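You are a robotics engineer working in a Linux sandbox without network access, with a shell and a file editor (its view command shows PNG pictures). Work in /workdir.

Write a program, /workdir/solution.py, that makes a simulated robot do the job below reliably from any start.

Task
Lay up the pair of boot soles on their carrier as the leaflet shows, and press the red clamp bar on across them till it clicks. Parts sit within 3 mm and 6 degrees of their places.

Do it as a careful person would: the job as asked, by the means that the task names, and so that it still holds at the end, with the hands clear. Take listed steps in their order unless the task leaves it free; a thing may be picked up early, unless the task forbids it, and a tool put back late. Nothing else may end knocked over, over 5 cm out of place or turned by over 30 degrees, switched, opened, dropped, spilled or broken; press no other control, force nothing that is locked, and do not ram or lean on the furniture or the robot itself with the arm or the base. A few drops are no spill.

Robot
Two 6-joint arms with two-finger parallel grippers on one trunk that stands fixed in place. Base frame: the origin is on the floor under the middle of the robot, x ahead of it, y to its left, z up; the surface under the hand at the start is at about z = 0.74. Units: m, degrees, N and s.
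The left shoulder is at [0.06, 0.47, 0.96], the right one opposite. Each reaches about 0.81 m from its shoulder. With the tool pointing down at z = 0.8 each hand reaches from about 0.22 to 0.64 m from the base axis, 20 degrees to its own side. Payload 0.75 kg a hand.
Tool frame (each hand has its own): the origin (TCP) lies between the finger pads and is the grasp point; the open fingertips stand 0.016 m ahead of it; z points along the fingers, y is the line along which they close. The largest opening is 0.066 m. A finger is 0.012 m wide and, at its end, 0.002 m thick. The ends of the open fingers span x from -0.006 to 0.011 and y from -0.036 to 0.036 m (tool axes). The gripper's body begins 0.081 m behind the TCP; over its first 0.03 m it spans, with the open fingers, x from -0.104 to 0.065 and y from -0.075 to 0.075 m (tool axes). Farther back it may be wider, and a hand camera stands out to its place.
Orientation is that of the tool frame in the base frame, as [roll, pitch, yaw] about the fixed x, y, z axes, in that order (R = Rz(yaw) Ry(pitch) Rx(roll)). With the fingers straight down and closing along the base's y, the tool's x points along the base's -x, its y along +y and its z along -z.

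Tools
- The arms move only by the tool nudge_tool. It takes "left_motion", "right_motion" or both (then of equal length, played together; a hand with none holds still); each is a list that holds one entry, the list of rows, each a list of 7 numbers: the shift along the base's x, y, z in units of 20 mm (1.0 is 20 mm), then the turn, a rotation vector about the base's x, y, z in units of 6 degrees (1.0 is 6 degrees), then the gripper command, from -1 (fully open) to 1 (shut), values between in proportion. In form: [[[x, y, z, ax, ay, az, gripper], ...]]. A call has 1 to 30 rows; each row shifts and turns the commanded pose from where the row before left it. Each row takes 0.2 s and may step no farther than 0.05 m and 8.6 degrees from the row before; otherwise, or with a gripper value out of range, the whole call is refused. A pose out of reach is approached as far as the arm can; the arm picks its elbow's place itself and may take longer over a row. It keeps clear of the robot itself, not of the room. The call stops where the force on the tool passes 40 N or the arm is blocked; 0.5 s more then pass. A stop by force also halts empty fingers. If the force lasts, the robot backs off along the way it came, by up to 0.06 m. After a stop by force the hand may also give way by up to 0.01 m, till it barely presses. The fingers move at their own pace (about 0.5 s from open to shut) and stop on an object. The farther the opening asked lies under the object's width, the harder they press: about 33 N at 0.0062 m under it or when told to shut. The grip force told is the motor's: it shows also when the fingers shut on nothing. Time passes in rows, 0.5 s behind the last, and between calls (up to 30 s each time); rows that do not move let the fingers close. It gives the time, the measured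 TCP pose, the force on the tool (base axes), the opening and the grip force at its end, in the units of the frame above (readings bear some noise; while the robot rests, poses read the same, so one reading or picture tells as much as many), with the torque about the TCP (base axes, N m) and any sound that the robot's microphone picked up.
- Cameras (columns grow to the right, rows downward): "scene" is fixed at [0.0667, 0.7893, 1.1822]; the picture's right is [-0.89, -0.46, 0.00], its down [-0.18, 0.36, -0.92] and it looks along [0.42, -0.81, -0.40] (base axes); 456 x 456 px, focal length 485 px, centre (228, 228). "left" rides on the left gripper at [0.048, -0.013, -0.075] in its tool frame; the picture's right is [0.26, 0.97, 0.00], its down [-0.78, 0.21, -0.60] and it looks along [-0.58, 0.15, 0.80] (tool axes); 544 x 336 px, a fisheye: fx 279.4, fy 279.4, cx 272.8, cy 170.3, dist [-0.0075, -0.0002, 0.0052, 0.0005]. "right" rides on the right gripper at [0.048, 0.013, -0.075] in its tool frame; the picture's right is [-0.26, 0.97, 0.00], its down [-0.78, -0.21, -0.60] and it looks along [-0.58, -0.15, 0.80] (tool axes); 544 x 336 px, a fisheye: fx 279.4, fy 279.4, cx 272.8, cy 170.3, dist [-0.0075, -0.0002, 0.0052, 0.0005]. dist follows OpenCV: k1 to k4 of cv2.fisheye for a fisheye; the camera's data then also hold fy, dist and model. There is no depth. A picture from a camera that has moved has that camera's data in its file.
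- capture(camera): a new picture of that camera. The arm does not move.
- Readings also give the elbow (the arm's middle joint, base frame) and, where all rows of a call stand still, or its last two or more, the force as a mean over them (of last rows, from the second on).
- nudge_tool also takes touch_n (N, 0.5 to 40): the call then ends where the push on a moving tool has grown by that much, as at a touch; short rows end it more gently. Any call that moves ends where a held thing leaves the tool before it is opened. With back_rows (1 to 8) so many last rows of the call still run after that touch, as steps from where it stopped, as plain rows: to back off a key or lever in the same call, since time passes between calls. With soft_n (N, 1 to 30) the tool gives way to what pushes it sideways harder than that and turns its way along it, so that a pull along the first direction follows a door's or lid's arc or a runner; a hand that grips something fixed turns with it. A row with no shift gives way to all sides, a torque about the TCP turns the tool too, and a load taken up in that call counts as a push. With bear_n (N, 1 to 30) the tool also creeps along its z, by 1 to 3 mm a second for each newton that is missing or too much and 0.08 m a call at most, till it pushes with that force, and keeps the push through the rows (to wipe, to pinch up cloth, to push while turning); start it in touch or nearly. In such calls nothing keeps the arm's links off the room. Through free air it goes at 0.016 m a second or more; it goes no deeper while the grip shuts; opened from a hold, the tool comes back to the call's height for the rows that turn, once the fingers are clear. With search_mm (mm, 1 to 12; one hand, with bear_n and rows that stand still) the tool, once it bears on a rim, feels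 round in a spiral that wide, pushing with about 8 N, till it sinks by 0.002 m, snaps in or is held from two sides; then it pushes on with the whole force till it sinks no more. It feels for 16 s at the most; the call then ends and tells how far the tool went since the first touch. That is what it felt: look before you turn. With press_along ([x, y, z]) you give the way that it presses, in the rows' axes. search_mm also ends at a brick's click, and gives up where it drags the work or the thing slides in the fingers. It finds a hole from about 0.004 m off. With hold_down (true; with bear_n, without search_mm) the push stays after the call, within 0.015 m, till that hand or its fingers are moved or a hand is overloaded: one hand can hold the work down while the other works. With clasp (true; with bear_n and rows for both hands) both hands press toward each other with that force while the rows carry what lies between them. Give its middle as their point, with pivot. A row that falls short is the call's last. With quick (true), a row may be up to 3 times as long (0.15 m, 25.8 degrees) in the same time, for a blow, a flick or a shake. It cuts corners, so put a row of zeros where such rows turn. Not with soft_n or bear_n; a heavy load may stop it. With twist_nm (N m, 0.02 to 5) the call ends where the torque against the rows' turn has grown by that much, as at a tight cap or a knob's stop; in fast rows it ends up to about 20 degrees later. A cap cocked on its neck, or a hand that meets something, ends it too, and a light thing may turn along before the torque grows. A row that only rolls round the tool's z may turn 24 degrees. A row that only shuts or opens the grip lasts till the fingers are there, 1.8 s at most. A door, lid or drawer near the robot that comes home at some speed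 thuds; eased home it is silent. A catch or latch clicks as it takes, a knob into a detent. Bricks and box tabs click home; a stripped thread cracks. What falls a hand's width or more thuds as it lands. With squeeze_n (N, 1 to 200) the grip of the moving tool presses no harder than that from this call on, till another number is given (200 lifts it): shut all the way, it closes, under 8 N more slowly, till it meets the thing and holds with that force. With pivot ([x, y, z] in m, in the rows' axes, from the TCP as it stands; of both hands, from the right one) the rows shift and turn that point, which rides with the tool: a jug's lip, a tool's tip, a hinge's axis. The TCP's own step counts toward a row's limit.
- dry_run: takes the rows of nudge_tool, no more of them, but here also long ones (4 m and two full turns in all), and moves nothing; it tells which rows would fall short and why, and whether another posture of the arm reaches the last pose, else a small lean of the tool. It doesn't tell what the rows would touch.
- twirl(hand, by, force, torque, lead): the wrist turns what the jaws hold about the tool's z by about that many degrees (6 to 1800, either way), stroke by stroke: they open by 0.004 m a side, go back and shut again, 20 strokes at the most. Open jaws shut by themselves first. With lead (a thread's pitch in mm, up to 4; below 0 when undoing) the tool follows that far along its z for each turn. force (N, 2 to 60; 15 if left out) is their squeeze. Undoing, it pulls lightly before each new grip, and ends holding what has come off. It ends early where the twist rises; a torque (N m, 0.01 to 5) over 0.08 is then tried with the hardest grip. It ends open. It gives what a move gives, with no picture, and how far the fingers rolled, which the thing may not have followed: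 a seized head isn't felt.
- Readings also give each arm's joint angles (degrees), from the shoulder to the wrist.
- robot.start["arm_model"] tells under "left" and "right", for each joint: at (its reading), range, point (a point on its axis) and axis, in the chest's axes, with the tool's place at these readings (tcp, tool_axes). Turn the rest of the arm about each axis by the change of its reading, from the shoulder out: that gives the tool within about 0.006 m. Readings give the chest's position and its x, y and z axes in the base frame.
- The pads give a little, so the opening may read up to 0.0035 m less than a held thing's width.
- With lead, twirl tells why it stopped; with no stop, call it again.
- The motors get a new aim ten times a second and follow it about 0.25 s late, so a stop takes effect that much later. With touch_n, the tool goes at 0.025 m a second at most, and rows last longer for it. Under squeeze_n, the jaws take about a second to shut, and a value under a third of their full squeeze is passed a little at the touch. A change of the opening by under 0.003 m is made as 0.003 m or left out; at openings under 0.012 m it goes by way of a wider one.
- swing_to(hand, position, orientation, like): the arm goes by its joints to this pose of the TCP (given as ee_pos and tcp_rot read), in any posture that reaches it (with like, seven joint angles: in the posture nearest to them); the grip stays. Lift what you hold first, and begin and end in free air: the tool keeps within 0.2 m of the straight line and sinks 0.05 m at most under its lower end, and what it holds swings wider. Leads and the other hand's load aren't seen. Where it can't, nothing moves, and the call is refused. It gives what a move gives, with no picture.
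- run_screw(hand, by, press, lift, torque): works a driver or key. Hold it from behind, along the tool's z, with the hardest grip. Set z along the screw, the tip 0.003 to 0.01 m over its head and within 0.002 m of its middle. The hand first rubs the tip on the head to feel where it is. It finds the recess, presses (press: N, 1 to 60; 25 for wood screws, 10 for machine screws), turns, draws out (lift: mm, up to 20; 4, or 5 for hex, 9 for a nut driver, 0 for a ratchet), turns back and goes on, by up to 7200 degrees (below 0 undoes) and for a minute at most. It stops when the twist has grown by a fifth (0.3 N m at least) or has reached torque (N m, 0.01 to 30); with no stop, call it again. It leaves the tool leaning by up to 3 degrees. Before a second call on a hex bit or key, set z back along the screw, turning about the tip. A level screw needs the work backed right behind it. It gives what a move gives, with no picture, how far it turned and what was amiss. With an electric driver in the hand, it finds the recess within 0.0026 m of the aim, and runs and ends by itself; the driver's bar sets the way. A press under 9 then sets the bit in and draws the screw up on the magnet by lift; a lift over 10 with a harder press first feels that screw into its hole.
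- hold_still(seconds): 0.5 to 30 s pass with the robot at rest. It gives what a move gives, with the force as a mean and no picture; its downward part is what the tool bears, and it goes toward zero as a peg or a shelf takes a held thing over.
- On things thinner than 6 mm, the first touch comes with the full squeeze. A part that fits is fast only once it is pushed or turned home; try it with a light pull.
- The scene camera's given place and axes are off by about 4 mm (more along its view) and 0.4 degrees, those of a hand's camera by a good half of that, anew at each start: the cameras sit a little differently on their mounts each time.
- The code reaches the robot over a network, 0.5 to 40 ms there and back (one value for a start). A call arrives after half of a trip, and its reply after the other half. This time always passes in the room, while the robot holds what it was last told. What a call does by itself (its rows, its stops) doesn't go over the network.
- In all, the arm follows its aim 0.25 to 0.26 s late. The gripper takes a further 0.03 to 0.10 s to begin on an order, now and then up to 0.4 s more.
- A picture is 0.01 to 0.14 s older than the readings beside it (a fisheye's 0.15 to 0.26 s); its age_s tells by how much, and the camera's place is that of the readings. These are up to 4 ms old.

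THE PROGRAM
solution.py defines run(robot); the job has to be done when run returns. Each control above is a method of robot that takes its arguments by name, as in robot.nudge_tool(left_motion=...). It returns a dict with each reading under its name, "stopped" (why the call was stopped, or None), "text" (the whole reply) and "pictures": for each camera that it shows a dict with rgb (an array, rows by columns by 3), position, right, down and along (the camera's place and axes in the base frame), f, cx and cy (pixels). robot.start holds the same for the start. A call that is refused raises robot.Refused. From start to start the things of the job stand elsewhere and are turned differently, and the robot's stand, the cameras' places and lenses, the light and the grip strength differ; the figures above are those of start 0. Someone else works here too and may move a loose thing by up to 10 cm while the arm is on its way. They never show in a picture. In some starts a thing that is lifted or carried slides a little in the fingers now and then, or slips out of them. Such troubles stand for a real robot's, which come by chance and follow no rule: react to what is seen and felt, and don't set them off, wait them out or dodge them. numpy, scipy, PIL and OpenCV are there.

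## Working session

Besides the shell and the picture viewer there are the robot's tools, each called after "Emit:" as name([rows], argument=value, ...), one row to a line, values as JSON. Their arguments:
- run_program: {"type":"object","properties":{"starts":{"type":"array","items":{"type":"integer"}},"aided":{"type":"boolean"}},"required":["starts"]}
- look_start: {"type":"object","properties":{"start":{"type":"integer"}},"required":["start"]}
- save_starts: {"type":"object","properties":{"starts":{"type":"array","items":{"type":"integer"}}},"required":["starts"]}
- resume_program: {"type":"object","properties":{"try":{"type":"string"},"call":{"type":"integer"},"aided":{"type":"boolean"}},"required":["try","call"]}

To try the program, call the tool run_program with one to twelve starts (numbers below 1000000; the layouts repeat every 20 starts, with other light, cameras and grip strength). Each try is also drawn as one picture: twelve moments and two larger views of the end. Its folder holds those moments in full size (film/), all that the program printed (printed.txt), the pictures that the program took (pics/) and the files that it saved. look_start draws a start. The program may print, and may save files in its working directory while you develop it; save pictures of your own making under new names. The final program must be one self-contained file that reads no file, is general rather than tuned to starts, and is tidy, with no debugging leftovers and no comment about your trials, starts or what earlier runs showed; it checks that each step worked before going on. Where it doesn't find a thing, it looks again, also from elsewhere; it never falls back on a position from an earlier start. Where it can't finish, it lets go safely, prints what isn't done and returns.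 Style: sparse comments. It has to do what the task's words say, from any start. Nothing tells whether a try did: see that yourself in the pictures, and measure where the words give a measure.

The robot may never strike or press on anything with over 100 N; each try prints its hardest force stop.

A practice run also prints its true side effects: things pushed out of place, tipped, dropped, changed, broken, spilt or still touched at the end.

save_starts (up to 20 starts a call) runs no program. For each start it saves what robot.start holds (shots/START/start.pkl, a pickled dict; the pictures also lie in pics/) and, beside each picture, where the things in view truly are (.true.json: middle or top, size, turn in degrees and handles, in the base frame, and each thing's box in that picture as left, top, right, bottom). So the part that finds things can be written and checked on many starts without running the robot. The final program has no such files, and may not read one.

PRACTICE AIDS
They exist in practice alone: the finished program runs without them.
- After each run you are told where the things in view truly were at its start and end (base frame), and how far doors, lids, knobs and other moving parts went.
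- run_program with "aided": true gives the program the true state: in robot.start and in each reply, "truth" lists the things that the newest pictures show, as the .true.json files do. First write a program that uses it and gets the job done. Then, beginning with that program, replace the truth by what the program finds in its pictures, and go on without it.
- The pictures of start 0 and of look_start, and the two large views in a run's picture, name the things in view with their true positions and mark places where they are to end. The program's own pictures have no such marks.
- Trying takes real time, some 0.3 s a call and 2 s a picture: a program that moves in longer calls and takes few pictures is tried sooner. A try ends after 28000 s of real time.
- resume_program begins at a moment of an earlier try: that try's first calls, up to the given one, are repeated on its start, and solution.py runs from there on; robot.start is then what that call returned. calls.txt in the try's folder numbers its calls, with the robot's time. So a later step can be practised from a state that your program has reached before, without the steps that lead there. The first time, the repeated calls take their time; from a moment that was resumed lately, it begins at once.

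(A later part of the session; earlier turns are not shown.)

```bash
cd /workdir; cat src/a_geom.py src/b_arm.py src/c_shapes.py
```

```text
"""Lay up a pair of boot soles on their carrier and press the clamp bar on. Lengths in mm, angles in degrees."""
import copy

import cv2
import numpy as np
from scipy.interpolate import CubicSpline
from scipy.ndimage import gaussian_filter1d
from scipy.spatial.transform import Rotation

# ---------------------------------------------------------------- geometry


def turn(axis, angle):
    a = np.radians(angle)
    i, j = (axis + 1) % 3, (axis + 2) % 3
    T = np.zeros(np.shape(a) + (4, 4))
    T[..., axis, axis] = T[..., 3, 3] = 1
    T[..., i, i] = T[..., j, j] = np.cos(a)
    T[..., j, i] = np.sin(a)
    T[..., i, j] = -np.sin(a)
    return T


def shift(x=0, y=0, z=0):
    T = np.zeros(np.broadcast(x, y, z).shape + (4, 4)) + np.eye(4)
    T[..., 0, 3], T[..., 1, 3], T[..., 2, 3] = x, y, z
    return T


def level(x, y, z, yaw):
    return shift(x, y, z) @ turn(2, yaw)


def pose(R, p):
    T = shift(*p)
    T[:3, :3] = R
    return T


def inv(T):
    return np.linalg.inv(T)


def apply(T, X):
    return np.asarray(X) @ np.swapaxes(T[..., :3, :3], -1, -2) + (T[..., None, :3, 3] if T.ndim > 2 else T[:3, 3])


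def twist(d):
    return pose(Rotation.from_rotvec(d[3:], degrees=True).as_matrix(), d[:3])


def gap_between(A, B):
    """Shift and rotation vector that take B to A, in the common frame."""
    return np.r_[A[:3, 3] - B[:3, 3], Rotation.from_matrix(A[:3, :3] @ B[:3, :3].T).as_rotvec(degrees=True)]


def heading(T):
    return np.degrees(np.arctan2(T[..., 1, 0], T[..., 0, 0]))


def tilt(T):
    return np.degrees(np.arccos(np.clip(T[..., 2, 2], -1, 1)))


def wrap(a, period=360):
    return (a + period / 2) % period - period / 2


def norm(v):
    return np.linalg.norm(v, axis=-1)


def unit(v):
    return v / (norm(v)[..., None] + 1e-12)


# ---------------------------------------------------------------- kinematics

SIDE = {'left': 1, 'right': -1}
UPPER, KINK, FORE, HAND = 305.85, 11.227, 300.0, 199.8
DOWN = turn(1, 180)


def shoulder(hand):
    return np.array([60, 470 * SIDE[hand], 960.0])


def links(hand, q):
    """Frames at the six joints, then the tool's."""
    q = np.moveaxis(np.asarray(q, float), -1, 0)
    F = [shift(*shoulder(hand)) @ turn(2, q[0])]
    F.append(F[-1] @ turn(1, q[1] + KINK))
    F.append(F[-1] @ shift(z=UPPER) @ turn(1, q[2] - KINK))
    F.append(F[-1] @ shift(z=FORE) @ turn(2, q[3]))
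    F.append(F[-1] @ turn(1, q[4]))
    F.append(F[-1] @ turn(2, q[5]))
    return F + [F[-1] @ shift(z=HAND)]


def fk(hand, q):
    return links(hand, q)[-1]


def ik(hand, T, straightest=1.0):
    """Joint angles, and by how much the wrist falls short with the elbow no straighter than given."""
    W = T[..., :3, 3] - HAND * T[..., :3, 2] - shoulder(hand)
    waist = np.degrees(np.arctan2(W[..., 1], W[..., 0]))
    longest = np.sqrt(UPPER ** 2 + FORE ** 2 + 2 * UPPER * FORE * np.cos(np.radians(straightest)))
    bend = np.arccos((np.minimum(norm(W), longest) ** 2 - UPPER ** 2 - FORE ** 2) / (2 * UPPER * FORE))
    upper = np.degrees(np.arctan2(norm(W[..., :2]), W[..., 2]) - np.arctan2(FORE * np.sin(bend), UPPER + FORE * np.cos(bend)))
    M = turn(1, -upper - np.degrees(bend)) @ turn(2, -waist) @ T
    wrist = np.degrees([np.arctan2(M[..., 1, 2], M[..., 0, 2]), np.arccos(np.clip(M[..., 2, 2], -1, 1)), np.arctan2(M[..., 2, 1], -M[..., 2, 0])])
    return np.stack([waist, upper - KINK, np.degrees(bend) + KINK, *wrist], -1), np.maximum(norm(W) - longest, 0)


def joint_axes(F):
    return np.array([f[:3, k] for f, k in zip(F, (2, 1, 1, 2, 1, 2))]), np.array([f[:3, 3] for f in F[:6]])


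def jacobian(hand, q, point=(0, 0, 0)):
    """Shift of a point of the tool and turn of the tool for one degree of each joint."""
    F = links(hand, q)
    axes, origins = joint_axes(F)
    return np.vstack([np.radians(np.cross(axes, apply(F[-1], point) - origins)).T, axes.T])


def gravity(hand, q):
    """Torque of the arm's own weight at each joint, N m."""
    F = links(hand, q)
    axes, origins = joint_axes(F)
    torque = np.zeros(6)
    for mass, link, centre in ((0.79, 1, (0, 0, 208)), (0.85, 2, (0, 0, 186)), (0.9, 5, (-12, 0, 75))):
        torque[:link + 1] += (np.cross(apply(F[link], centre) - origins, [0, 0, -9.81e-3 * mass]) * axes).sum(1)[:link + 1]
    return torque


# ---------------------------------------------------------------- one soft arm


class Trouble(Exception):
    pass


class Arm:
    """Drives one arm in read joint angles, allowing for the sag and the friction of its joints."""
    SAG = np.array([0, -0.1, 0.35, 0, 0.05, 0]), np.array([0, 0.165, 0, 1.2, 0.3, -2.0])
    BAND = np.array([0.12, 0.5, 0.28, 0.14, 0.17, 0.22]), np.array([0, 0.072, 0, 0, 0, 0])

    def __init__(self, robot, hand):
        self.robot, self.hand = robot, hand
        self.grip, self.trim = -1.0, np.zeros(6)
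        self.read(robot.start)
        self.aim, self.astray = self.q.copy(), True

    def read(self, reply):
        h = self.hand
        self.reply = reply
        self.opening = reply[h + '_finger_gap'] * 1000
        self.force = np.array(reply[h + '_force'])
        T = pose(Rotation.from_euler('xyz', reply[h + '_tcp_rot'], degrees=True).as_matrix(), np.array(reply[h + '_ee_pos']) * 1000)
        q = np.array(reply[h + '_joint angles'])[[0, 1, 3, 4, 5, 6]] * np.where([1, 0, 0, 1, 0, 1], -SIDE[h], 1)
        weight = np.r_[[1 / 0.08 ** 2] * 3, [1 / 0.04 ** 2] * 3]
        J = jacobian(h, q)
        self.q = q + np.linalg.solve(J.T * weight @ J + np.eye(6) / 0.04 ** 2, J.T * weight @ gap_between(T, fk(h, q)))

    def sync(self, q):
        """An absolute move, after which the commanded pose is known."""
        aim = q - self.spring(q)[0]
        T = fk(self.hand, aim)
        angles = Rotation.from_matrix(T[:3, :3]).as_euler('xyz', degrees=True)
        self.read(self.robot.swing_to(hand=self.hand, position=(T[:3, 3] / 1000).tolist(), orientation=angles.tolist()))
        self.aim, self.astray = aim, False

    def spring(self, q):
        torque = gravity(self.hand, q)
        return self.SAG[0] + self.SAG[1] * torque + self.trim, self.BAND[0] + self.BAND[1] * abs(torque)

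    def send(self, aims, **options):
        rows = []
        for aim in aims:
            start, count = self.aim, 0
            while True:
                count += 1
                T = fk(self.hand, np.linspace(start, aim, count + 1))
                steps = np.array([gap_between(b, a) for a, b in zip(T, T[1:])])
                if norm(steps[:, :3]).max() < 48 and norm(steps[:, 3:]).max() < 8.4:
                    break
            rows += [[*(d / [20, 20, 20, 6, 6, 6]).tolist(), float(self.grip)] for d in steps]
            self.aim = np.array(aim)
        for k in range(0, len(rows), 30):
            self.nudge(rows[k:k + 30], **options)
            if self.reply['stopped']:
                self.astray = True
                raise Trouble(f"the {self.hand} arm stopped: {self.reply['stopped']}")

    def nudge(self, rows, **options):
        self.read(self.robot.nudge_tool(**{self.hand + '_motion': [rows]}, **options))

    def follow(self, path, free):
        """Run through joint angles, one row each; then take the tension out so that the arm does not creep. Free moves show the sag."""
        path = np.vstack([self.q, path])
        aims, way = [], np.zeros(6)
        for a, b in zip(path, path[1:]):
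            sag, band = self.spring(a)
            new = np.where(abs(b - a) > 0.02, np.sign(b - a), way)
            if not aims or new[1] != way[1]:
                aims.append(a - sag + 0.8 * band * new)
            way = new
            sag, band = self.spring(b)
            aims.append(b - sag + band * way)
        self.send(aims + [aims[-1]] * 2 + [path[-1] - sag])
        if free:
            self.trim += 0.25 * (self.q - path[-1]).clip(-0.5, 0.5) * (np.ptp(path, axis=0) > 1)

    def rest(self):
        self.send([self.q - self.spring(self.q)[0]])

        self.grip = float(np.clip(1 - opening / 33, -1, 1))

    def jaws(self, opening):
        self.set_grip(opening)
        self.send([self.aim] * 2)


# ---------------------------------------------------------------- shapes, each in its own frame with its underside at z = 0

TABLE, BOARD, SPACERS, PLATE, FLOOR, RIM, POST, PIN = 740.0, 749.0, 761.0, 750.5, 778.0, 782.0, 787.4, 798.3
SUNK = FLOOR - 6
SOLE = [(-149.8, 74.5), (-148.2, 61.8), (-142.6, 50.4), (-133.4, 41.4), (-120.9, 35.3), (-104.8, 32.1), (-83.3, 31.9), (-54.0, 34.5),
        (-30.7, 38.2), (-15.5, 38.6), (-1.6, 33.2), (16.4, 23.0), (35.7, 14.6), (55.1, 10.1), (76.4, 8.7), (96.7, 10.4), (113.7, 14.9),
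        (127.6, 22.2), (138.3, 32.1), (145.6, 43.8), (148.8, 56.4), (147.6, 69.4), (142.2, 82.4), (133.1, 94.1), (120.3, 104.1),
        (103.6, 112.1), (83.6, 117.8), (62.8, 120.7), (41.4, 119.7), (9.8, 114.9), (-18.0, 112.5), (-46.8, 113.2), (-80.6, 115.9),
        (-103.0, 116.0), (-119.5, 113.1), (-132.5, 107.1), (-142.0, 98.4), (-147.8, 87.4)]
HEEL_GROOVE = [(0, 33.67), (15.38, 33.81), (30.63, 31.9), (44.79, 26.1), (55.02, 14.85), (58.43, 0)]
TOE_GROOVE = [(0, 45.57), (15.28, 42.15), (29.88, 36.53), (42.66, 27.57), (51.91, 15.02), (55.82, 0)]
# x, y, z and yaw of each place in the left sole, in the carrier's frame; the right sole mirrors them
PLACES = {'heel cushion': (-104, 73.96, SUNK, 0), 'shank': (-22.06, 74.38, SUNK, -2.31), 'forefoot pad': (69.29, 64.26, SUNK, -7),
          'heel counter': (-83, 73.94, SUNK, 180), 'toe guard': (84.85, 62.44, SUNK, -6.49), 'insole': (0, 70, RIM, 0)}


def place(kind, side):
    if kind == 'clamp bar':
        return level(0, 0, POST, 90)
    x, y, z, yaw = PLACES[kind]
    return level(x, y * side, z, yaw * side)


def spline(points, count, closed=False, cut=0):
    P = np.vstack([points, points[:1]]) if closed else np.array(points, float)
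    s = np.r_[0, np.cumsum(norm(np.diff(P, axis=0)))]
    P = CubicSpline(s, P, bc_type='periodic' if closed else 'not-a-knot')(np.linspace(0, s[-1], 600))
    s = np.r_[0, np.cumsum(norm(np.diff(P, axis=0)))]
    at = np.linspace(cut, s[-1] - cut, count, endpoint=not closed)
    return np.stack([np.interp(at, s, c) for c in P.T], 1)


def horseshoe(half, count, cut=0):
    return spline(np.vstack([np.multiply(half, [1, -1]), half[-2::-1]]), count, cut=cut)


def circle(radius, count):
    a = np.linspace(0, 2 * np.pi, count, endpoint=False)
    return radius * np.c_[np.cos(a), np.sin(a)]


def trapezoid(length, rear, front, radius, count):
    V = np.array([(-length, -rear), (length, -front), (length, front), (-length, rear)]) / 2
    P = []
    for before, corner, after in zip(np.roll(V, 1, 0), V, np.roll(V, -1, 0)):
        u, v = unit(before - corner), unit(after - corner)
        half = np.arccos(u @ v) / 2
        a = np.arctan2(u[0], -u[1]) + np.linspace(0, np.pi - 2 * half, 12)
        P += list(corner + unit(u + v) * radius / np.sin(half) + radius * np.c_[np.cos(a), np.sin(a)])
    P = np.array(P + P[:1])
    s = np.r_[0, np.cumsum(norm(np.diff(P, axis=0)))]
    return np.stack([np.interp(np.linspace(0, s[-1], count, endpoint=False), s, c) for c in P.T], 1)


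def tangents(P, closed=True):
    return unit(np.roll(P, -1, 0) - np.roll(P, 1, 0) if closed else np.gradient(P, axis=0, edge_order=2))


def normals(P, closed=True):
    return tangents(P, closed)[:, ::-1] * [1, -1]


def lifted(P, z):
    return np.c_[P, np.broadcast_to(z, len(P))]


class Shape:
    """A plate, flat or bent: rings around its border, the way out of it there, and convex cells that fill it."""

    def __init__(self, rings, out, cells, inside, outside):
        self.rings, self.out, self.cells, self.inside, self.outside = rings, out, cells, inside, outside
        self.along = tangents(rings.mean(1))
        self.points = np.vstack([rings[::2, 0], rings[::2, -1]])
        self.centre = (self.points.min(0) + self.points.max(0)) / 2
        self.foot = self.points[self.points[:, 2] < 0.01]

    def edges(self, eye):
        """Edge points, the way along and out of each, and its tone: 1 if lighter inside, -1 if darker, 0 if told by colour."""
        side = unit(np.cross(self.along, self.rings.mean(1) - eye))
        side *= np.sign((side * self.out).sum(1))[:, None]
        outermost = np.einsum('nij,nj->ni', self.rings, side).argmax(1)
        return self.rings[np.arange(len(side)), outermost], self.along, side, np.zeros(len(side))

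    def squashed(self, axis, width):
        S = pose(np.eye(3) + (width / np.ptp(self.points @ axis) - 1) * np.outer(axis, axis), (0, 0, 0))
        return Shape(apply(S, self.rings), self.out, [apply(S, cell) for cell in self.cells], apply(S, self.inside), apply(S, self.outside))

    def sunk(self, depth):
        """What shows of it in a pocket."""
        shape = copy.copy(self)
        shape.rings = np.maximum(self.rings, [-np.inf, -np.inf, depth])
        shape.cells = [np.maximum(cell, [-np.inf, -np.inf, depth]) for cell in self.cells]
        return shape


def slab(outline, height, bevel, slices=1):
    n = normals(outline)
    rings = np.stack([lifted(outline - n * inset, z) for inset, z in ((bevel, 0), (0, bevel), (0, height - bevel), (bevel, height))], 1)
    cuts = np.linspace(outline[:, 0].min(), outline[:, 0].max(), slices + 1)
    slack = norm(outline[1] - outline[0])
    cells = [rings[(outline[:, 0] > a - slack) & (outline[:, 0] < b + slack)].reshape(-1, 3) for a, b in zip(cuts, cuts[1:])]
    return Shape(rings, lifted(n, 0), cells, lifted(np.vstack([outline - n * 2.5, outline - n * 6]), height), lifted(outline + n * 6, height))


class Wall(Shape):
    def __init__(self, groove, offset, thickness, flare, cut, heights, bow, pale):
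        u = np.linspace(-1, 1, 49)
        curve = horseshoe(groove, len(u), cut)
        n = normals(curve, False)
        self.base = curve + n * (offset + thickness / 2 + bow[0] * u ** 2 + bow[1] * u ** 4)[:, None]
        self.normal, self.flare = n, flare
        self.height = CubicSpline(np.linspace(-1, 1, 9), np.r_[heights[::-1], heights[1:]])(u)

        def sheet(share, out=0):
            return lifted(self.base + n * (out + flare * self.height * share)[:, None], self.height * share)

        rise = np.linspace(0, 1, 9)[1:-1]
        faces = [np.vstack([sheet(0, d), [sheet(s, d)[-1] for s in rise], sheet(1, d)[::-1], [sheet(s, d)[0] for s in rise[::-1]]])
                 for d in (-thickness / 2, thickness / 2)]
        ends, up = lifted(tangents(curve, False), 0), np.tile([0, 0, 1], (len(u), 1))
        out = np.vstack([-up, [ends[-1]] * len(rise), up, [-ends[0]] * len(rise)])
        corners = np.stack([sheet(s, d) for s in (0, 1) for d in (-thickness / 2, thickness / 2)], 1)
        cells = [corners[k:k + 3].reshape(-1, 3) for k in range(0, len(u) - 1, 2)]
        inside = np.vstack([sheet(s)[1:-1] for s in (0.15, 0.5, 0.85)])
        outside = np.vstack([sheet(0.15, 12), sheet(0.15, -12), sheet(0.85, 12), sheet(0.85, -12), sheet(1) + [0, 0, 10]])
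        super().__init__(np.stack(faces, 1), out, cells, inside, outside)
        self.rings = np.maximum(self.rings, [-np.inf, -np.inf, 2 * pale])
        self.pale, self.top, self.shown = pale, out[:, 2] > 0, np.ones(len(out), bool)
        tips, way, across = [0, -1] * 4, tangents(sheet(1), False), lifted(n, 0)
        self.band = (np.vstack([sheet(1, -thickness / 2)[1:-1], sheet(1, thickness / 2)[1:-1], sheet(1)[tips]]),
                     np.vstack([way[1:-1], way[1:-1], across[tips]]),
                     np.vstack([-across[1:-1], across[1:-1], way[tips] * np.tile([[-1], [1]], (4, 1))]), np.ones(2 * len(u) + 4))

    def edges(self, eye):
        """From near by, the top of a pale wall shows as a bright band."""
        edges = super().edges(eye)
        if self.pale and norm(eye) < 260:
            return [np.concatenate([a[self.shown & ~self.top], b]) for a, b in zip(edges, self.band)]
        return [a[self.shown] for a in edges]

    def sunk(self, depth):
        shape = copy.copy(self)
        shape.shown = self.rings[:, 0, 2] > depth + 4
        return shape


def insole(side):
    sole = spline(SOLE, 200, True)
    outline = (sole - normals(sole) * 9 - [0, PLACES['insole'][1]]) * [1, side]
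    return slab(outline[::side], 5, 0.3, 24)


SHAPES = {'heel cushion': slab(circle(18.5, 60), 10, 0.7), 'shank': slab(trapezoid(89.3, 17.4, 17.4, 5.8, 110), 10, 0.7),
          'forefoot pad': slab(trapezoid(51.4, 41.5, 59.5, 10.2, 96), 10, 0.7), 'clamp bar': slab(trapezoid(210, 24, 24, 1, 180), 14, 0.5),
          'heel counter': Wall(HEEL_GROOVE, 0.89, 2.2, 0.071, 2.1, [52.9, 50.9, 45, 36.6, 25], (0.1, -0.72), True),
          'toe guard': Wall(TOE_GROOVE, 0.9, 2.26, 0.049, 1.9, [33.5, 32.5, 29.6, 25.4, 17.8], (0, -0.25), False),
          'left insole': insole(1), 'right insole': insole(-1)}


class Carrier:
    """The edges of both soles; each is lighter on its inner side."""
    cells = ()

    def __init__(self):
        self.sole = spline(SOLE, 200, True)
        self.pockets = {'heel cushion': circle(19.5, 40), 'shank': trapezoid(91.13, 19.23, 19.23, 6.8, 70),
                        'forefoot pad': trapezoid(53.1, 43.1, 61.44, 11.05, 60)}
        curves = [(np.eye(4), lifted(self.sole, RIM), normals(self.sole), False)]
        curves += [(place(kind, 1), lifted(P, 6), -normals(P), False) for kind, P in self.pockets.items()]
        for kind, half in (('heel counter', HEEL_GROOVE), ('toe guard', TOE_GROOVE)):
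            P = horseshoe(half, 50, 2)
            curves.append((place(kind, 1), lifted(P, 6), normals(P, False), True))
        both = lambda parts: np.vstack([np.vstack(parts) * [1, side, 1] for side in (1, -1)])
        self.points = both([apply(T, P) for T, P, _, _ in curves])
        self.out = both([lifted(n, 0) @ T[:3, :3].T for T, _, n, _ in curves])
        self.groove = np.tile(np.concatenate([[groove] * len(P) for _, P, _, groove in curves]), 2)
        self.centre = np.array([0, 0, FLOOR])
        self.inside = both([lifted(self.sole - normals(self.sole) * 14, RIM)])
        self.outside = both([lifted(self.sole + normals(self.sole) * 7, RIM)])

    def edges(self, eye):
        sight = eye - self.points
        seen = ~self.groove | ((sight * self.out).sum(1) < 0.85 * sight[:, 2])
        return self.points[seen], np.cross([0, 0, 1], self.out[seen]), self.out[seen], np.ones(seen.sum())


CARRIER = Carrier()
FINGERTIP = np.array([2.4, 0, 17.3])
# one finger in the tool's frame, y counted from its pad
WEDGE = np.array([(7.2, 0.2, 17.6), (7.8, 2, 17.6), (-2.5, 0.2, 17.6), (-3, 2, 17.6), (19.3, 27.4, -40), (21, 6.5, -47), (-29.8, 7.9, -60), (-24, 28, -60)])
BOSS = np.array([(x, y, z) for y in (6.3, 26.5) for x, z in [*(circle(9, 12) + [20.5, -51]), (22, -74), (-24, -74), (-24, -58)]])


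def fingers(cell, opening):
    return [(cell + [0, opening / 2, 0]) * [1, side, 1] for side in (1, -1)]


class Fingers:
    """The straight edges of the open fingers."""
    cells = ()
    centre = FINGERTIP

    def __init__(self, opening):
        lines = [(WEDGE[a], WEDGE[b], np.linspace(lo, hi, n), out) for a, b, lo, hi, n, out in
                 ((1, 4, 0.04, 0.6, 24, (1, 0, 0)), (2, 6, 0.04, 0.75, 24, (0, -1, 0)), (0, 2, 0.25, 0.75, 6, (0, -1, 1)))]
        self.points = np.vstack(fingers(np.vstack([a + (b - a) * t[:, None] for a, b, t, _ in lines]), opening))
        self.along = np.vstack(fingers(np.vstack([[unit(b - a)] * len(t) for a, b, t, _ in lines]), 0))
        self.out = np.vstack(fingers(np.vstack([[out] * len(t) for _, _, t, out in lines]), 0))

    def edges(self, eye):
        return self.points, self.along, self.out, -np.ones(len(self.out))
```

```bash
cd /workdir; cat src/d_vision.py src/e_colour.py
```

```text
# ---------------------------------------------------------------- pictures


def mount(hand):
    s = SIDE[hand]
    return shift(47.7, -12.8 * s, -74.8) @ turn(2, -14.85 * s) @ turn(1, -36.64) @ turn(2, 90)


def ramp(value, zero, one):
    return np.clip((value - zero) / (one - zero), 0, 1)


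def sample(image, uv):
    flat = np.clip(uv, -9, 9999).reshape(-1, 2).astype(np.float32)
    rows = np.resize(flat, (-(-len(flat) // 1024) or 1, 1024, 2))
    values = cv2.remap(image, rows, None, cv2.INTER_LINEAR, borderMode=cv2.BORDER_REPLICATE)
    return values.reshape(-1, *image.shape[2:])[:len(flat)].reshape(uv.shape[:-1] + image.shape[2:])


class View:
    """A hand camera's picture. Its pose, T, is the best estimate of the true one."""

    def __init__(self, picture, arm, white):
        self.hand, self.opening = arm.hand, arm.opening
        self.rgb = picture['rgb'].astype(np.float32)
        self.focal, self.middle, self.dist = np.array([picture['f'], picture['fy']]), np.array([picture['cx'], picture['cy']]), picture['dist']
        axes = Rotation.from_matrix(np.array([picture['right'], picture['down'], picture['along']]).T).as_matrix()
        self.T = pose(axes, np.array(picture['position']) * 1000)
        self.q = arm.q + np.linalg.lstsq(jacobian(arm.hand, arm.q), gap_between(self.T @ inv(mount(arm.hand)), fk(arm.hand, arm.q)), rcond=None)[0]
        self.white = white
        self.frame = np.zeros(self.rgb.shape[:2], np.uint8)
        v, u = np.indices(self.frame.shape)
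        self.frame[3:-3, 3:-3] = 1
        self.frame[np.hypot(u - self.middle[0], v - self.middle[1]) > 295] = 0
        self.free = self.frame
        self.likeness = {}

    def project(self, X, T=np.eye(4)):
        c = apply(inv(self.T) @ T, X)
        r = norm(c[..., :2]) + 1e-9
        a = np.minimum(np.arctan2(r, c[..., 2]), 1.6)
        return c[..., :2] * (a * np.polyval([*self.dist[::-1], 1], a * a) / r)[..., None] * self.focal + self.middle

    def paint(self, cells, T, grow=0, scale=1):
        mask = np.zeros(np.multiply(self.frame.shape, scale), np.uint8)
        for cell in cells:
            uv = (self.project(cell, T) + 0.5) * scale - 0.5
            cv2.fillConvexPoly(mask, cv2.convexHull((uv * 16).astype(np.int32)), 1, 8, 4)
        return cv2.dilate(mask, cv2.getStructuringElement(cv2.MORPH_ELLIPSE, (2 * grow + 1,) * 2))

    def hide_fingers(self, tool):
        cells = [(c[:, None] + (c - c[:, None]) * np.array([0, 0.25, 0.5])[:, None, None, None]).reshape(-1, 3) for c in fingers(WEDGE, self.opening)]
        self.free = self.frame & ~self.paint(cells, tool, 3) & ~self.paint(fingers(BOSS, self.opening), tool, 5) & 1

    def without(self, parts):
        """The pixels that show neither the fingers nor any of these parts."""
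        mask = self.free
        for part in parts:
            mask = mask & ~self.paint(part.shape.cells, part.pose, 4) & 1
        return mask

    def colour(self, name):
        """How much each pixel looks like a thing of that colour, 0 to 1."""
        if name not in self.likeness:
            self.likeness[name] = likeness(cv2.GaussianBlur(self.rgb, (0, 0), 0.7) / self.white.astype(np.float32), name).astype(np.float32)
        return self.likeness[name]


def outline(view, shape, T, free):
    """The visible edge points of a shape, their pixels, and the outward normals and tones there."""
    X, along, out, tone = shape.edges(apply(inv(T), view.T[:3, 3]))
    uv = view.project(X, T)
    n = unit(view.project(X + along * 0.01, T) - uv)[:, ::-1] * [1, -1]
    spread = (n * (view.project(X + out * 0.01, T) - uv)).sum(1) * 100
    n *= np.sign(spread)[:, None]
    seen = (sample(free, uv) > 0) & (abs(spread) > 0.4)
    if shape.cells:
        seen &= (tone != 0) | (sample(view.paint(shape.cells, T, scale=2), (uv + n * 1.5) * 2 + 0.5) == 0)
    return X[seen], uv[seen], n[seen], tone[seen, None]


def find_edges(view, colour, uv, n, tone, reach):
    """Offset along each normal to the likeliest edge, and whether there is one."""
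    s = np.arange(-reach - 2.5, reach + 2.6, 0.5)
    line = uv[:, None] + n[:, None] * s[:, None]
    slope = gaussian_filter1d(sample(view.rgb, line), 1.2, axis=1, order=1) * 2
    like = sample(view.colour(colour), line)
    strength = np.where(tone, -tone * slope.mean(2), norm(slope) / 1.7)
    worth = np.where(tone, 1, 0.15 + np.clip(np.roll(like, 4, 1) - np.roll(like, -4, 1), 0, 1))
    peak = (strength > np.roll(strength, 1, 1)) & (strength >= np.roll(strength, -1, 1)) & (strength > 2.5) & (abs(s) <= reach)
    score = np.where(peak, worth * np.sqrt(abs(strength)) * np.exp(-1.5 * (s / reach) ** 2), 0)
    k = score.argmax(1).clip(1, len(s) - 2)
    a, b, c = (strength[np.arange(len(k)), k + d] for d in (-1, 0, 1))
    return s[k] + (0.25 * (a - c) / np.minimum(a - 2 * b + c, -1e-6)).clip(-0.5, 0.5), score.max(1) > 0


class Fit:
    """Pose of a shape refined on its edges in some views. A prior is a pose and its spread in the axes of a frame."""

    def __init__(self, views, shape, colour, T, spread, prior=None, frame=None, free=None, reaches=(6, 5, 4, 3, 2, 2)):
        prior = T if prior is None else prior
        frame = pose(np.eye(3), apply(prior, shape.centre)) if frame is None else frame
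        free = free or [view.free for view in views]
        stiffness = np.diag(1 / np.square(spread))
        self.T = T
        for reach in reaches:
            away = gap_between(inv(frame) @ self.T @ inv(prior) @ frame, np.eye(4))
            H, b, misses = stiffness.copy(), -stiffness @ away, []
            for view, mask in zip(views, free):
                X, uv, n, tone = outline(view, shape, self.T, mask)
                if len(X) < 3:
                    continue
                offset, found = find_edges(view, colour, uv, n, tone, reach)
                X = apply(inv(frame) @ self.T, X)
                G = np.stack([((view.project(X + d * 0.01, frame) - uv) * n).sum(1) * 100 for d in np.eye(3)], 1)
                J = np.hstack([G, np.radians(np.cross(X, G))])
                weight = found / (1 + (offset / (0.25 * reach)) ** 2) / (0.4 * reach) ** 2
                H += J.T * weight @ J
                b += J.T * weight @ offset
                misses += list(np.where(found, abs(offset), 9))
            self.T = frame @ twist(np.linalg.solve(H, b)) @ inv(frame) @ self.T
        self.count = len(misses)
        self.share = np.sum(np.exp(-0.5 * np.square(np.divide(misses, 0.8 if len(views) == 1 else 1.3)))) / (self.count + 5)
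        self.covariance = inv(H)


def lock(views, shape, colour, T, span, spread, frame=None, free=None, tries=3):
    """Search the poses within a span of T for the shape's contrast, and refine the best of them."""
    frame = pose(np.eye(3), apply(T, shape.centre)) if frame is None else frame
    free = free or [view.free for view in views]
    steps = [np.linspace(-s, s, 2 * int(min(np.ceil(s / 2), 6)) + 1) for s in span]
    d = np.stack(np.meshgrid(*steps), -1).reshape(-1, 6)
    guesses = frame @ shift(*d.T[:3]) @ turn(0, d[:, 3]) @ turn(1, d[:, 4]) @ turn(2, d[:, 5]) @ inv(frame) @ T
    score = np.zeros(len(d))
    for view, mask in zip(views, free):
        edges = outline(view, shape, T, mask)
        X, _, n, tone = (a[::len(a) // 120 + 1] for a in edges)
        like, uv = cv2.GaussianBlur(np.dstack([view.colour(colour), view.colour('light')]), (0, 0), 1.5), view.project(X, guesses)
        step = np.tanh(3 * (sample(like, uv - 2.5 * n) - sample(like, uv + 2.5 * n)))
        score += (np.where(tone.T, tone.T * step[..., 1], step[..., 0]) * sample(mask, uv)).sum(1)
    score -= 1e-3 * norm(d)
    fits = []
    for _ in range(tries):
        best = score.argmax()
        fits.append(Fit(views, shape, colour, guesses[best], spread, T, frame, free))
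        score[abs(d - d[best]).max(1) < 3.1] = -np.inf
        if fits[-1].share > 0.8 or np.isinf(score).all():
            break
    return max(fits, key=lambda fit: fit.share)


def search(views, free, shape, colour, z, box, yaws, count=2, cell=2.5):
    """Level poses at height z, anywhere in a box of the table, at which all views show the shape's colour and none around it."""
    x, y = np.meshgrid(np.arange(box[0], box[1], cell), np.arange(box[2], box[3], cell), indexing='ij')
    points = np.vstack([shape.inside, shape.outside])
    weights = np.r_[np.full(len(shape.inside), 1 / len(shape.inside)), np.full(len(shape.outside), -1 / len(shape.outside))]
    floors = np.round((points[:, 2] - points[0, 2]) / 8) * 8 + points[0, 2]
    centre = shape.centre * [1, 1, 0]
    half = int(norm(points[:, :2] - centre[:2]).max() / cell) + 2
    scores = np.zeros((len(yaws),) + x.shape, np.float32)
    for floor in np.unique(floors):
        uvs = [view.project(np.stack([x, y, np.full_like(x, z + floor)], -1)) for view in views]
        like = np.array([sample(view.colour(colour), uv) for view, uv in zip(views, uvs)])
        seen = np.array([sample(mask, uv) for mask, uv in zip(free, uvs)]) > 0
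        layer = np.where(seen.any(0), (np.where(seen, like, 9).min(0) + (like * seen).sum(0) / np.maximum(seen.sum(0), 1)) / 2, 0.2)
        for score, yaw in zip(scores, yaws):
            kernel = np.zeros((2 * half + 1,) * 2, np.float32)
            i, j, _ = (np.round(apply(turn(2, yaw), points[floors == floor] - centre) / cell).astype(int) + half).T
            np.add.at(kernel, (i, j), weights[floors == floor])
            score += cv2.filter2D(layer.astype(np.float32), -1, kernel)
    found = []
    for _ in range(count):
        k, i, j = np.unravel_index(scores.argmax(), scores.shape)
        found.append((scores[k, i, j], level(x[i, j], y[i, j], z, yaws[k]) @ shift(*-centre)))
        scores[abs(wrap(np.array(yaws) - yaws[k])) < 35, max(i - 5, 0):i + 6, max(j - 5, 0):j + 6] = -9
    return found


# ---------------------------------------------------------------- where the arms and the carrier truly are


class Calibration:
    """Kalman filter over each arm's joint offsets, flex and camera mount, and the carrier's x, y and yaw."""
    SPREAD = [2, 2, 2, 3, 3, 3] + [0.08, 0.15, 0.5, 1.0] + [0.2, 0.2, 0.2, 0.3, 0.3, 0.3]

    def __init__(self):
        self.x = np.zeros(2 * len(self.SPREAD) + 3)
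        self.P = np.diag(np.square(self.SPREAD * 2 + [0, 0, 0]))
        self.mounts, self.mounted = {hand: mount(hand) for hand in SIDE}, dict.fromkeys(SIDE, False)

    def block(self, hand):
        return np.arange(len(self.SPREAD)) + len(self.SPREAD) * (hand == 'right')

    def offsets(self, hand, q, x=None):
        own = (self.x if x is None else x)[self.block(hand)]
        return own[:6] + np.r_[0, own[6:10], 0] * (gravity(hand, q) - [0, 8, 4, 0, 0, 0])

    def tool(self, hand, q, x=None):
        return fk(hand, q + self.offsets(hand, q, x))

    def mount(self, hand, x=None):
        return shift(*FINGERTIP) @ twist((self.x if x is None else x)[self.block(hand)][10:]) @ shift(*-FINGERTIP) @ self.mounts[hand]

    def camera(self, view, x=None):
        return self.tool(view.hand, view.q, x) @ self.mount(view.hand, x)

    def reading(self, hand, q):
        """What the joints read when they truly stand at q."""
        return q - self.offsets(hand, q - self.offsets(hand, q))

    def carrier(self, x=None):
        a, b, yaw = (self.x if x is None else x)[-3:]
        return level(a, b, 0, yaw)

    def loosen(self, mm, T=None):
        if T is not None:
            self.x[-3:] = T[0, 3], T[1, 3], heading(T)
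        self.P[-3:, -3:] += np.diag([mm, mm, mm / 4]) ** 2

    def update(self, view, fit):
        """Take in a fit of the carrier in a view."""
        seen, middle = inv(view.T) @ fit.T, shift(*CARRIER.centre)
        miss = lambda x: gap_between(self.camera(view, x) @ seen @ middle, self.carrier(x) @ middle)
        noise = 4 * fit.covariance + np.diag([0.4] * 3 + [0.1] * 3) ** 2
        x = self.x.copy()
        for _ in range(2):
            r = miss(x)
            H = np.zeros((6, len(x)))
            for k in [*self.block(view.hand), -3, -2, -1]:
                H[:, k] = (r - miss(x + np.eye(len(x))[k] * 1e-3)) * 1e3
            K = self.P @ H.T @ inv(H @ self.P @ H.T + noise)
            x = self.x + K @ (r + H @ (x - self.x))
        self.x, self.P = x, self.P - K @ H @ self.P
        self.P = (self.P + self.P.T) / 2
        view.T = self.camera(view)
        view.carrier = view.T @ seen


def likeness(rgb, name):
    r, g, b = np.moveaxis(np.log(rgb + 6), -1, 0)
    light, red, blue = np.exp((r + g + b) / 3), r - g, b - g
    return {'light': lambda: ramp(np.log(light), 3.4, 5.3),
            'blue': lambda: ramp(blue - red, 0.25, 0.6) * ramp(blue, 0.08, 0.22) * ramp(light, 60, 95),
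            'yellow': lambda: ramp(blue, -0.28, -0.55) * ramp(red, 0.32, 0.2),
            'orange': lambda: ramp(red, 0.16, 0.32) * ramp(blue, -0.15, -0.35),
            'teal': lambda: ramp(red, -0.3, -0.6) * ramp(blue, 0.25, 0.12),
            'red': lambda: ramp(red, 0.3, 0.7) * ramp(blue, -0.3, -0.15),
            'white': lambda: ramp(np.hypot(red - 0.01, blue + 0.03), 0.17, 0.07) * ramp(light, 50, 75),
            'black': lambda: ramp(light, 85, 50)}[name]()
```

```bash
cd /workdir; cat src/f_plan.py
```

```text
# ---------------------------------------------------------------- room for the hand


def cloud(cells, spacing):
    """Points along the edges and diagonals of convex cells."""
    P = []
    for cell in cells:
        a, b = (cell[k] for k in np.triu_indices(len(cell), 1))
        P.append((a + (b - a) * np.linspace(0, 1, 40)[:, None, None]).reshape(-1, 3))
    P = np.vstack(P)
    return P[np.unique(np.round(P / spacing), axis=0, return_index=True)[1]]


def box(x, y, z):
    return np.stack(np.meshgrid(x, y, z), -1).reshape(-1, 3).astype(float)


FINGER = np.vstack([WEDGE, cloud([WEDGE], 6), cloud([BOSS], 16)])
BODY = [box((-20, 20), (-75, 75), (-81, -111)), box((30, 66), (-35, 35), (-68, -111)), box((-104, -60), (-25, 25), (-93, -111))]
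BODY = np.vstack(BODY + [cloud(BODY, 22)])


def hand_points(opening):
    return np.vstack(fingers(FINGER, opening) + [BODY])


class Relief:
    """Height of whatever stands at each spot, from polygons with their heights."""
    CELL, CORNER, SIZE = 2, np.array([-200, -900]), (900, 640)

    def __init__(self, patches, ground):
        self.maps = {0: np.full(self.SIZE, ground, np.float32)}
        for height, polygon in sorted(patches, key=lambda patch: patch[0]):
            cv2.fillPoly(self.maps[0], [((polygon[:, :2] - self.CORNER) / self.CELL * 16).astype(np.int32)], float(height), 8, 4)

    def clearance(self, X, margin=0):
        """How far the lowest of some points lies over all that is within a margin of it."""
        if margin not in self.maps:
            self.maps[margin] = cv2.dilate(self.maps[0], cv2.getStructuringElement(cv2.MORPH_ELLIPSE, (margin // self.CELL * 2 + 1,) * 2))
        j, i = np.moveaxis(np.rint((X[..., :2] - self.CORNER) / self.CELL).astype(int), -1, 0)
        return (X[..., 2] - self.maps[margin][i.clip(0, self.SIZE[0] - 1), j.clip(0, self.SIZE[1] - 1)]).min(-1)


def patches(cells, T):
    placed = [apply(T, cell).astype(np.float32) for cell in cells]
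    return [(P[:, 2].max(), cv2.convexHull(P[:, :2].copy())[:, 0]) for P in placed]


def fixtures(carrier):
    """The carrier, and room left for the leaflet and other things that lie behind and beside the boards."""
    inner = CARRIER.sole - normals(CARRIER.sole) * 3.5
    rim = np.vstack([CARRIER.sole, CARRIER.sole[:1], inner[:1], inner[::-1]])
    flat = [(z, P * [1, side]) for side in (1, -1) for z, P in ((FLOOR, CARRIER.sole), (RIM, rim))]
    flat += [(PLATE, trapezoid(330, 270, 270, 1, 200)), (POST + 1, circle(9.5, 16)), (PIN, circle(4.5, 12))]
    strip = lambda x, y0, y1: np.array([(x, y0), (900, y0), (900, y1), (x, y1)])
    flat += [(760 + 1.3 * k, strip(235 + k, -300, 200)) for k in range(0, 180, 15)] + [(790, strip(235, -700, 700))]
    flat += [(815, strip(-300, 530 * side, 900 * side)) for side in (1, -1)]
    return [(z, apply(carrier, lifted(P, 0))) for z, P in flat]


def strain(hand, T):
    """How near a pose of the tool takes the joints to their limits; infinite where it is out of reach."""
    _, upper, elbow, forearm, pitch, roll = np.moveaxis(ik(hand, T)[0], -1, 0)
    near = np.array([ramp(upper, 55, 67), ramp(elbow - KINK, 40, 10), ramp(abs(forearm), 80, 150),
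                     ramp(pitch, 30, 10), ramp(pitch, 105, 120), ramp(abs(roll), 148, 168)])
    return np.where((near >= 1).any(0), np.inf, (near ** 2).sum(0))


def awkwardness(hand, tools, opening, relief):
    """Cost of working at each of some poses of the tool."""
    cost = strain(hand, tools) + strain(hand, shift(z=45) @ tools)
    able = np.isfinite(cost)
    X = apply(tools[able], hand_points(opening))
    tight, loose = relief.clearance(X, 2), relief.clearance(X, 6)
    cost[able] += np.where(tight < -1.5, np.inf, ramp(loose, 0, -6) + 2 * ramp(relief.clearance(X[:, -len(BODY):], 6), 15, 0))
    return cost


# ---------------------------------------------------------------- the parts and how to hold them

# colour, width between the fingers, depth of the seat, play in it, turns that leave the part alike
KINDS = {'heel cushion': ('blue', 38, 6, 1.0, range(0, 360, 15)), 'shank': ('yellow', 18, 6, 1.1, (0, 180)),
         'forefoot pad': ('orange', 55, 6, 1.0, (0,)), 'heel counter': ('white', 3, 6, 1.6, (0,)), 'toe guard': ('black', 3, 6, 1.6, (0,)),
         'insole': ('teal', 57, 0, 1.5, (0,)), 'clamp bar': ('red', 24, PIN - POST, 3.0, (0, 180))}
# where the left insole's waist can lie, with the insole across both soles between the post and the walls
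CROSSINGS = [(-47, -10, 89), (-46, 0, 89), (-45, 10, 89), (-45, 20, 89), (-45, 40, 87), (-46, 60, 87), (45, 0, -91), (47, -20, -89)]


def pinches(kind, side, shape):
    """Frames whose y is a line to close along and whose origin is for the lowest corner of the fingers, with their costs."""
    if isinstance(shape, Wall):
        found = []
        for k in range(6, 43, 3):
            n, z = np.r_[shape.normal[k], 0], max(shape.height[k] - 15, 12)
            up, along = unit(n * shape.flare + [0, 0, 1]), np.cross([0, 0, 1], n)
            found.append((pose(np.c_[along, np.cross(up, along), up], np.r_[shape.base[k], z] + n * shape.flare * z), ((k - 24) / 24) ** 2))
        return found
    return {'heel cushion': [(level(0, 0, 5.2, yaw), 0) for yaw in range(0, 180, 15)],
            'shank': [(level(x, 0, 5.2, 0), (x / 25) ** 2) for x in (-20, -10, 0, 10, 20)],
            'forefoot pad': [(level(0, 0, 5.2, 90), 0)] + [
                (level(15.5 - 17.6 * np.tan(np.radians(abs(yaw))), 0, 5.2, yaw), (yaw / 18) ** 2) for yaw in (-24, -17, -10, 10, 17, 24)],
            'insole': [(level(-22, 5.6 * side, 0, 0), 0), (level(-34, 5.1 * side, 0, 3 * side), 0.3)],
            'clamp bar': [(level(x, 0, 4, 0), (x / 45) ** 2) for x in range(-60, 61, 20)]}[kind]


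class Part:
    def __init__(self, kind, side):
        self.kind, self.side = kind, side
        self.name = {1: 'left ', -1: 'right ', 0: ''}[side] + kind
        self.shape = SHAPES.get(self.name) or SHAPES[kind]
        self.colour, self.width, self.depth, self.play, self.turns = KINDS[kind]
        self.opening = min(self.width + 15, 66)
        self.place = place(kind, side)
        self.pose, self.seated = None, False
        self.grasps, self.costs = self.ways_to_hold()

    def ways_to_hold(self):
        """Poses of the tool in the part's frame. Those cost least that give the hand's camera a full view from above."""
        frames, costs = map(np.array, zip(*pinches(self.kind, self.side, self.shape)))
        k, flip, lean = (a.ravel() for a in np.meshgrid(range(len(frames)), (0, 180), np.arange(-50, 46, 5)))
        tips = shift(-0.1 * lean, 0, 5 * abs(np.sin(np.radians(lean))))
        tools = frames[k] @ turn(2, flip) @ tips @ turn(1, lean) @ DOWN @ shift(*-FINGERTIP)
        X = apply(inv(tools), self.shape.points) - [47.7, 0, -74.8]
        ahead = np.degrees(np.arctan2(-X[..., 0], X[..., 2]))
        shown = ((ahead < 68) & ((ahead > 27) | (ahead > 5) & (abs(X[..., 1]) < self.width / 2 + 2))).mean(1)
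        cost = costs[k] + ((lean - 20) / 40) ** 2 + (lean / 45) ** 2 + 2 * (1 - shown) ** 2
        free = Relief(patches(self.shape.cells, np.eye(4)), -99).clearance(apply(tools, hand_points(self.opening)), 2) > 0
        return tools[free], cost[free]

    def places(self, carrier):
        return carrier @ self.place @ turn(2, np.array(self.turns))


def stations(part, carrier, relief):
    """Free spots where a part can be put down to be taken anew: on a board, or, for an insole, across the soles."""
    T = np.array([level(x, y * side, 0, yaw) for side in (1, -1) for x, y in ((-70, 195), (0, 195), (-60, 235), (0, 235), (60, 235), (-60, 285), (0, 285))
                  for yaw in range(0, 360, 30)]) @ shift(*-part.shape.centre[:2])
    top = lambda T, margin: -relief.clearance(apply(carrier @ T, lifted(np.vstack([part.shape.points, part.shape.inside])[:, :2], 0)), margin)
    T = shift(z=BOARD) @ T[(top(T, 8) < BOARD + 2) & (abs(apply(T, part.shape.foot)[..., 1]).min(1) > 160)]
    if part.kind == 'insole':
        x, y, yaw = np.transpose(CROSSINGS)
        across = level(x, y * part.side, 0, yaw * part.side) @ shift(22, -5.6 * part.side)
        T = np.vstack([T, shift(z=top(across, 0)) @ across])
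    return carrier @ T[T[:, 2, 3] < POST]


def plan(part, carrier, relief, held=None):
    """The cheapest hand and grasp, and where to take the part with them: to its place, or to a station on the way there."""
    def costs(poses, hands=SIDE, grasps=part.grasps, own=part.costs / 2):
        tools = (poses[:, None] @ grasps).reshape(-1, 4, 4)
        return np.stack([awkwardness(hand, tools, part.opening, relief).reshape(len(poses), len(grasps)) + own for hand in hands], 1)

    goals = part.places(carrier)
    lands = shift(z=min(part.depth, 1.5) + 3.5 * bool(held)) @ goals
    first = ([held[0]], held[1][None], 0) if held else (list(SIDE), part.grasps, part.costs / 2)
    start = 0 if held else costs(part.pose[None])
    total = start + costs(lands, *first)
    if total.min() > 4.5 + 2 * bool(held):
        halts = stations(part, carrier, relief)
        at_halts = costs(halts)
        onward = (at_halts + costs(lands).min(0)).min((1, 2), initial=np.inf) + 3
        onward = np.minimum(onward, (at_halts + (at_halts + onward[:, None, None]).min(0, initial=np.inf)).min((1, 2), initial=np.inf) + 3)
        total = np.vstack([total, start + (costs(shift(z=3.5) @ halts, *first) if held else at_halts) + onward[:, None, None]])
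        goals = np.vstack([goals, halts])
    goal, hand, grasp = np.unravel_index(total.argmin(), total.shape)
    return total.min(), first[0][hand], first[1][grasp], goals[goal], goal < len(lands)
```

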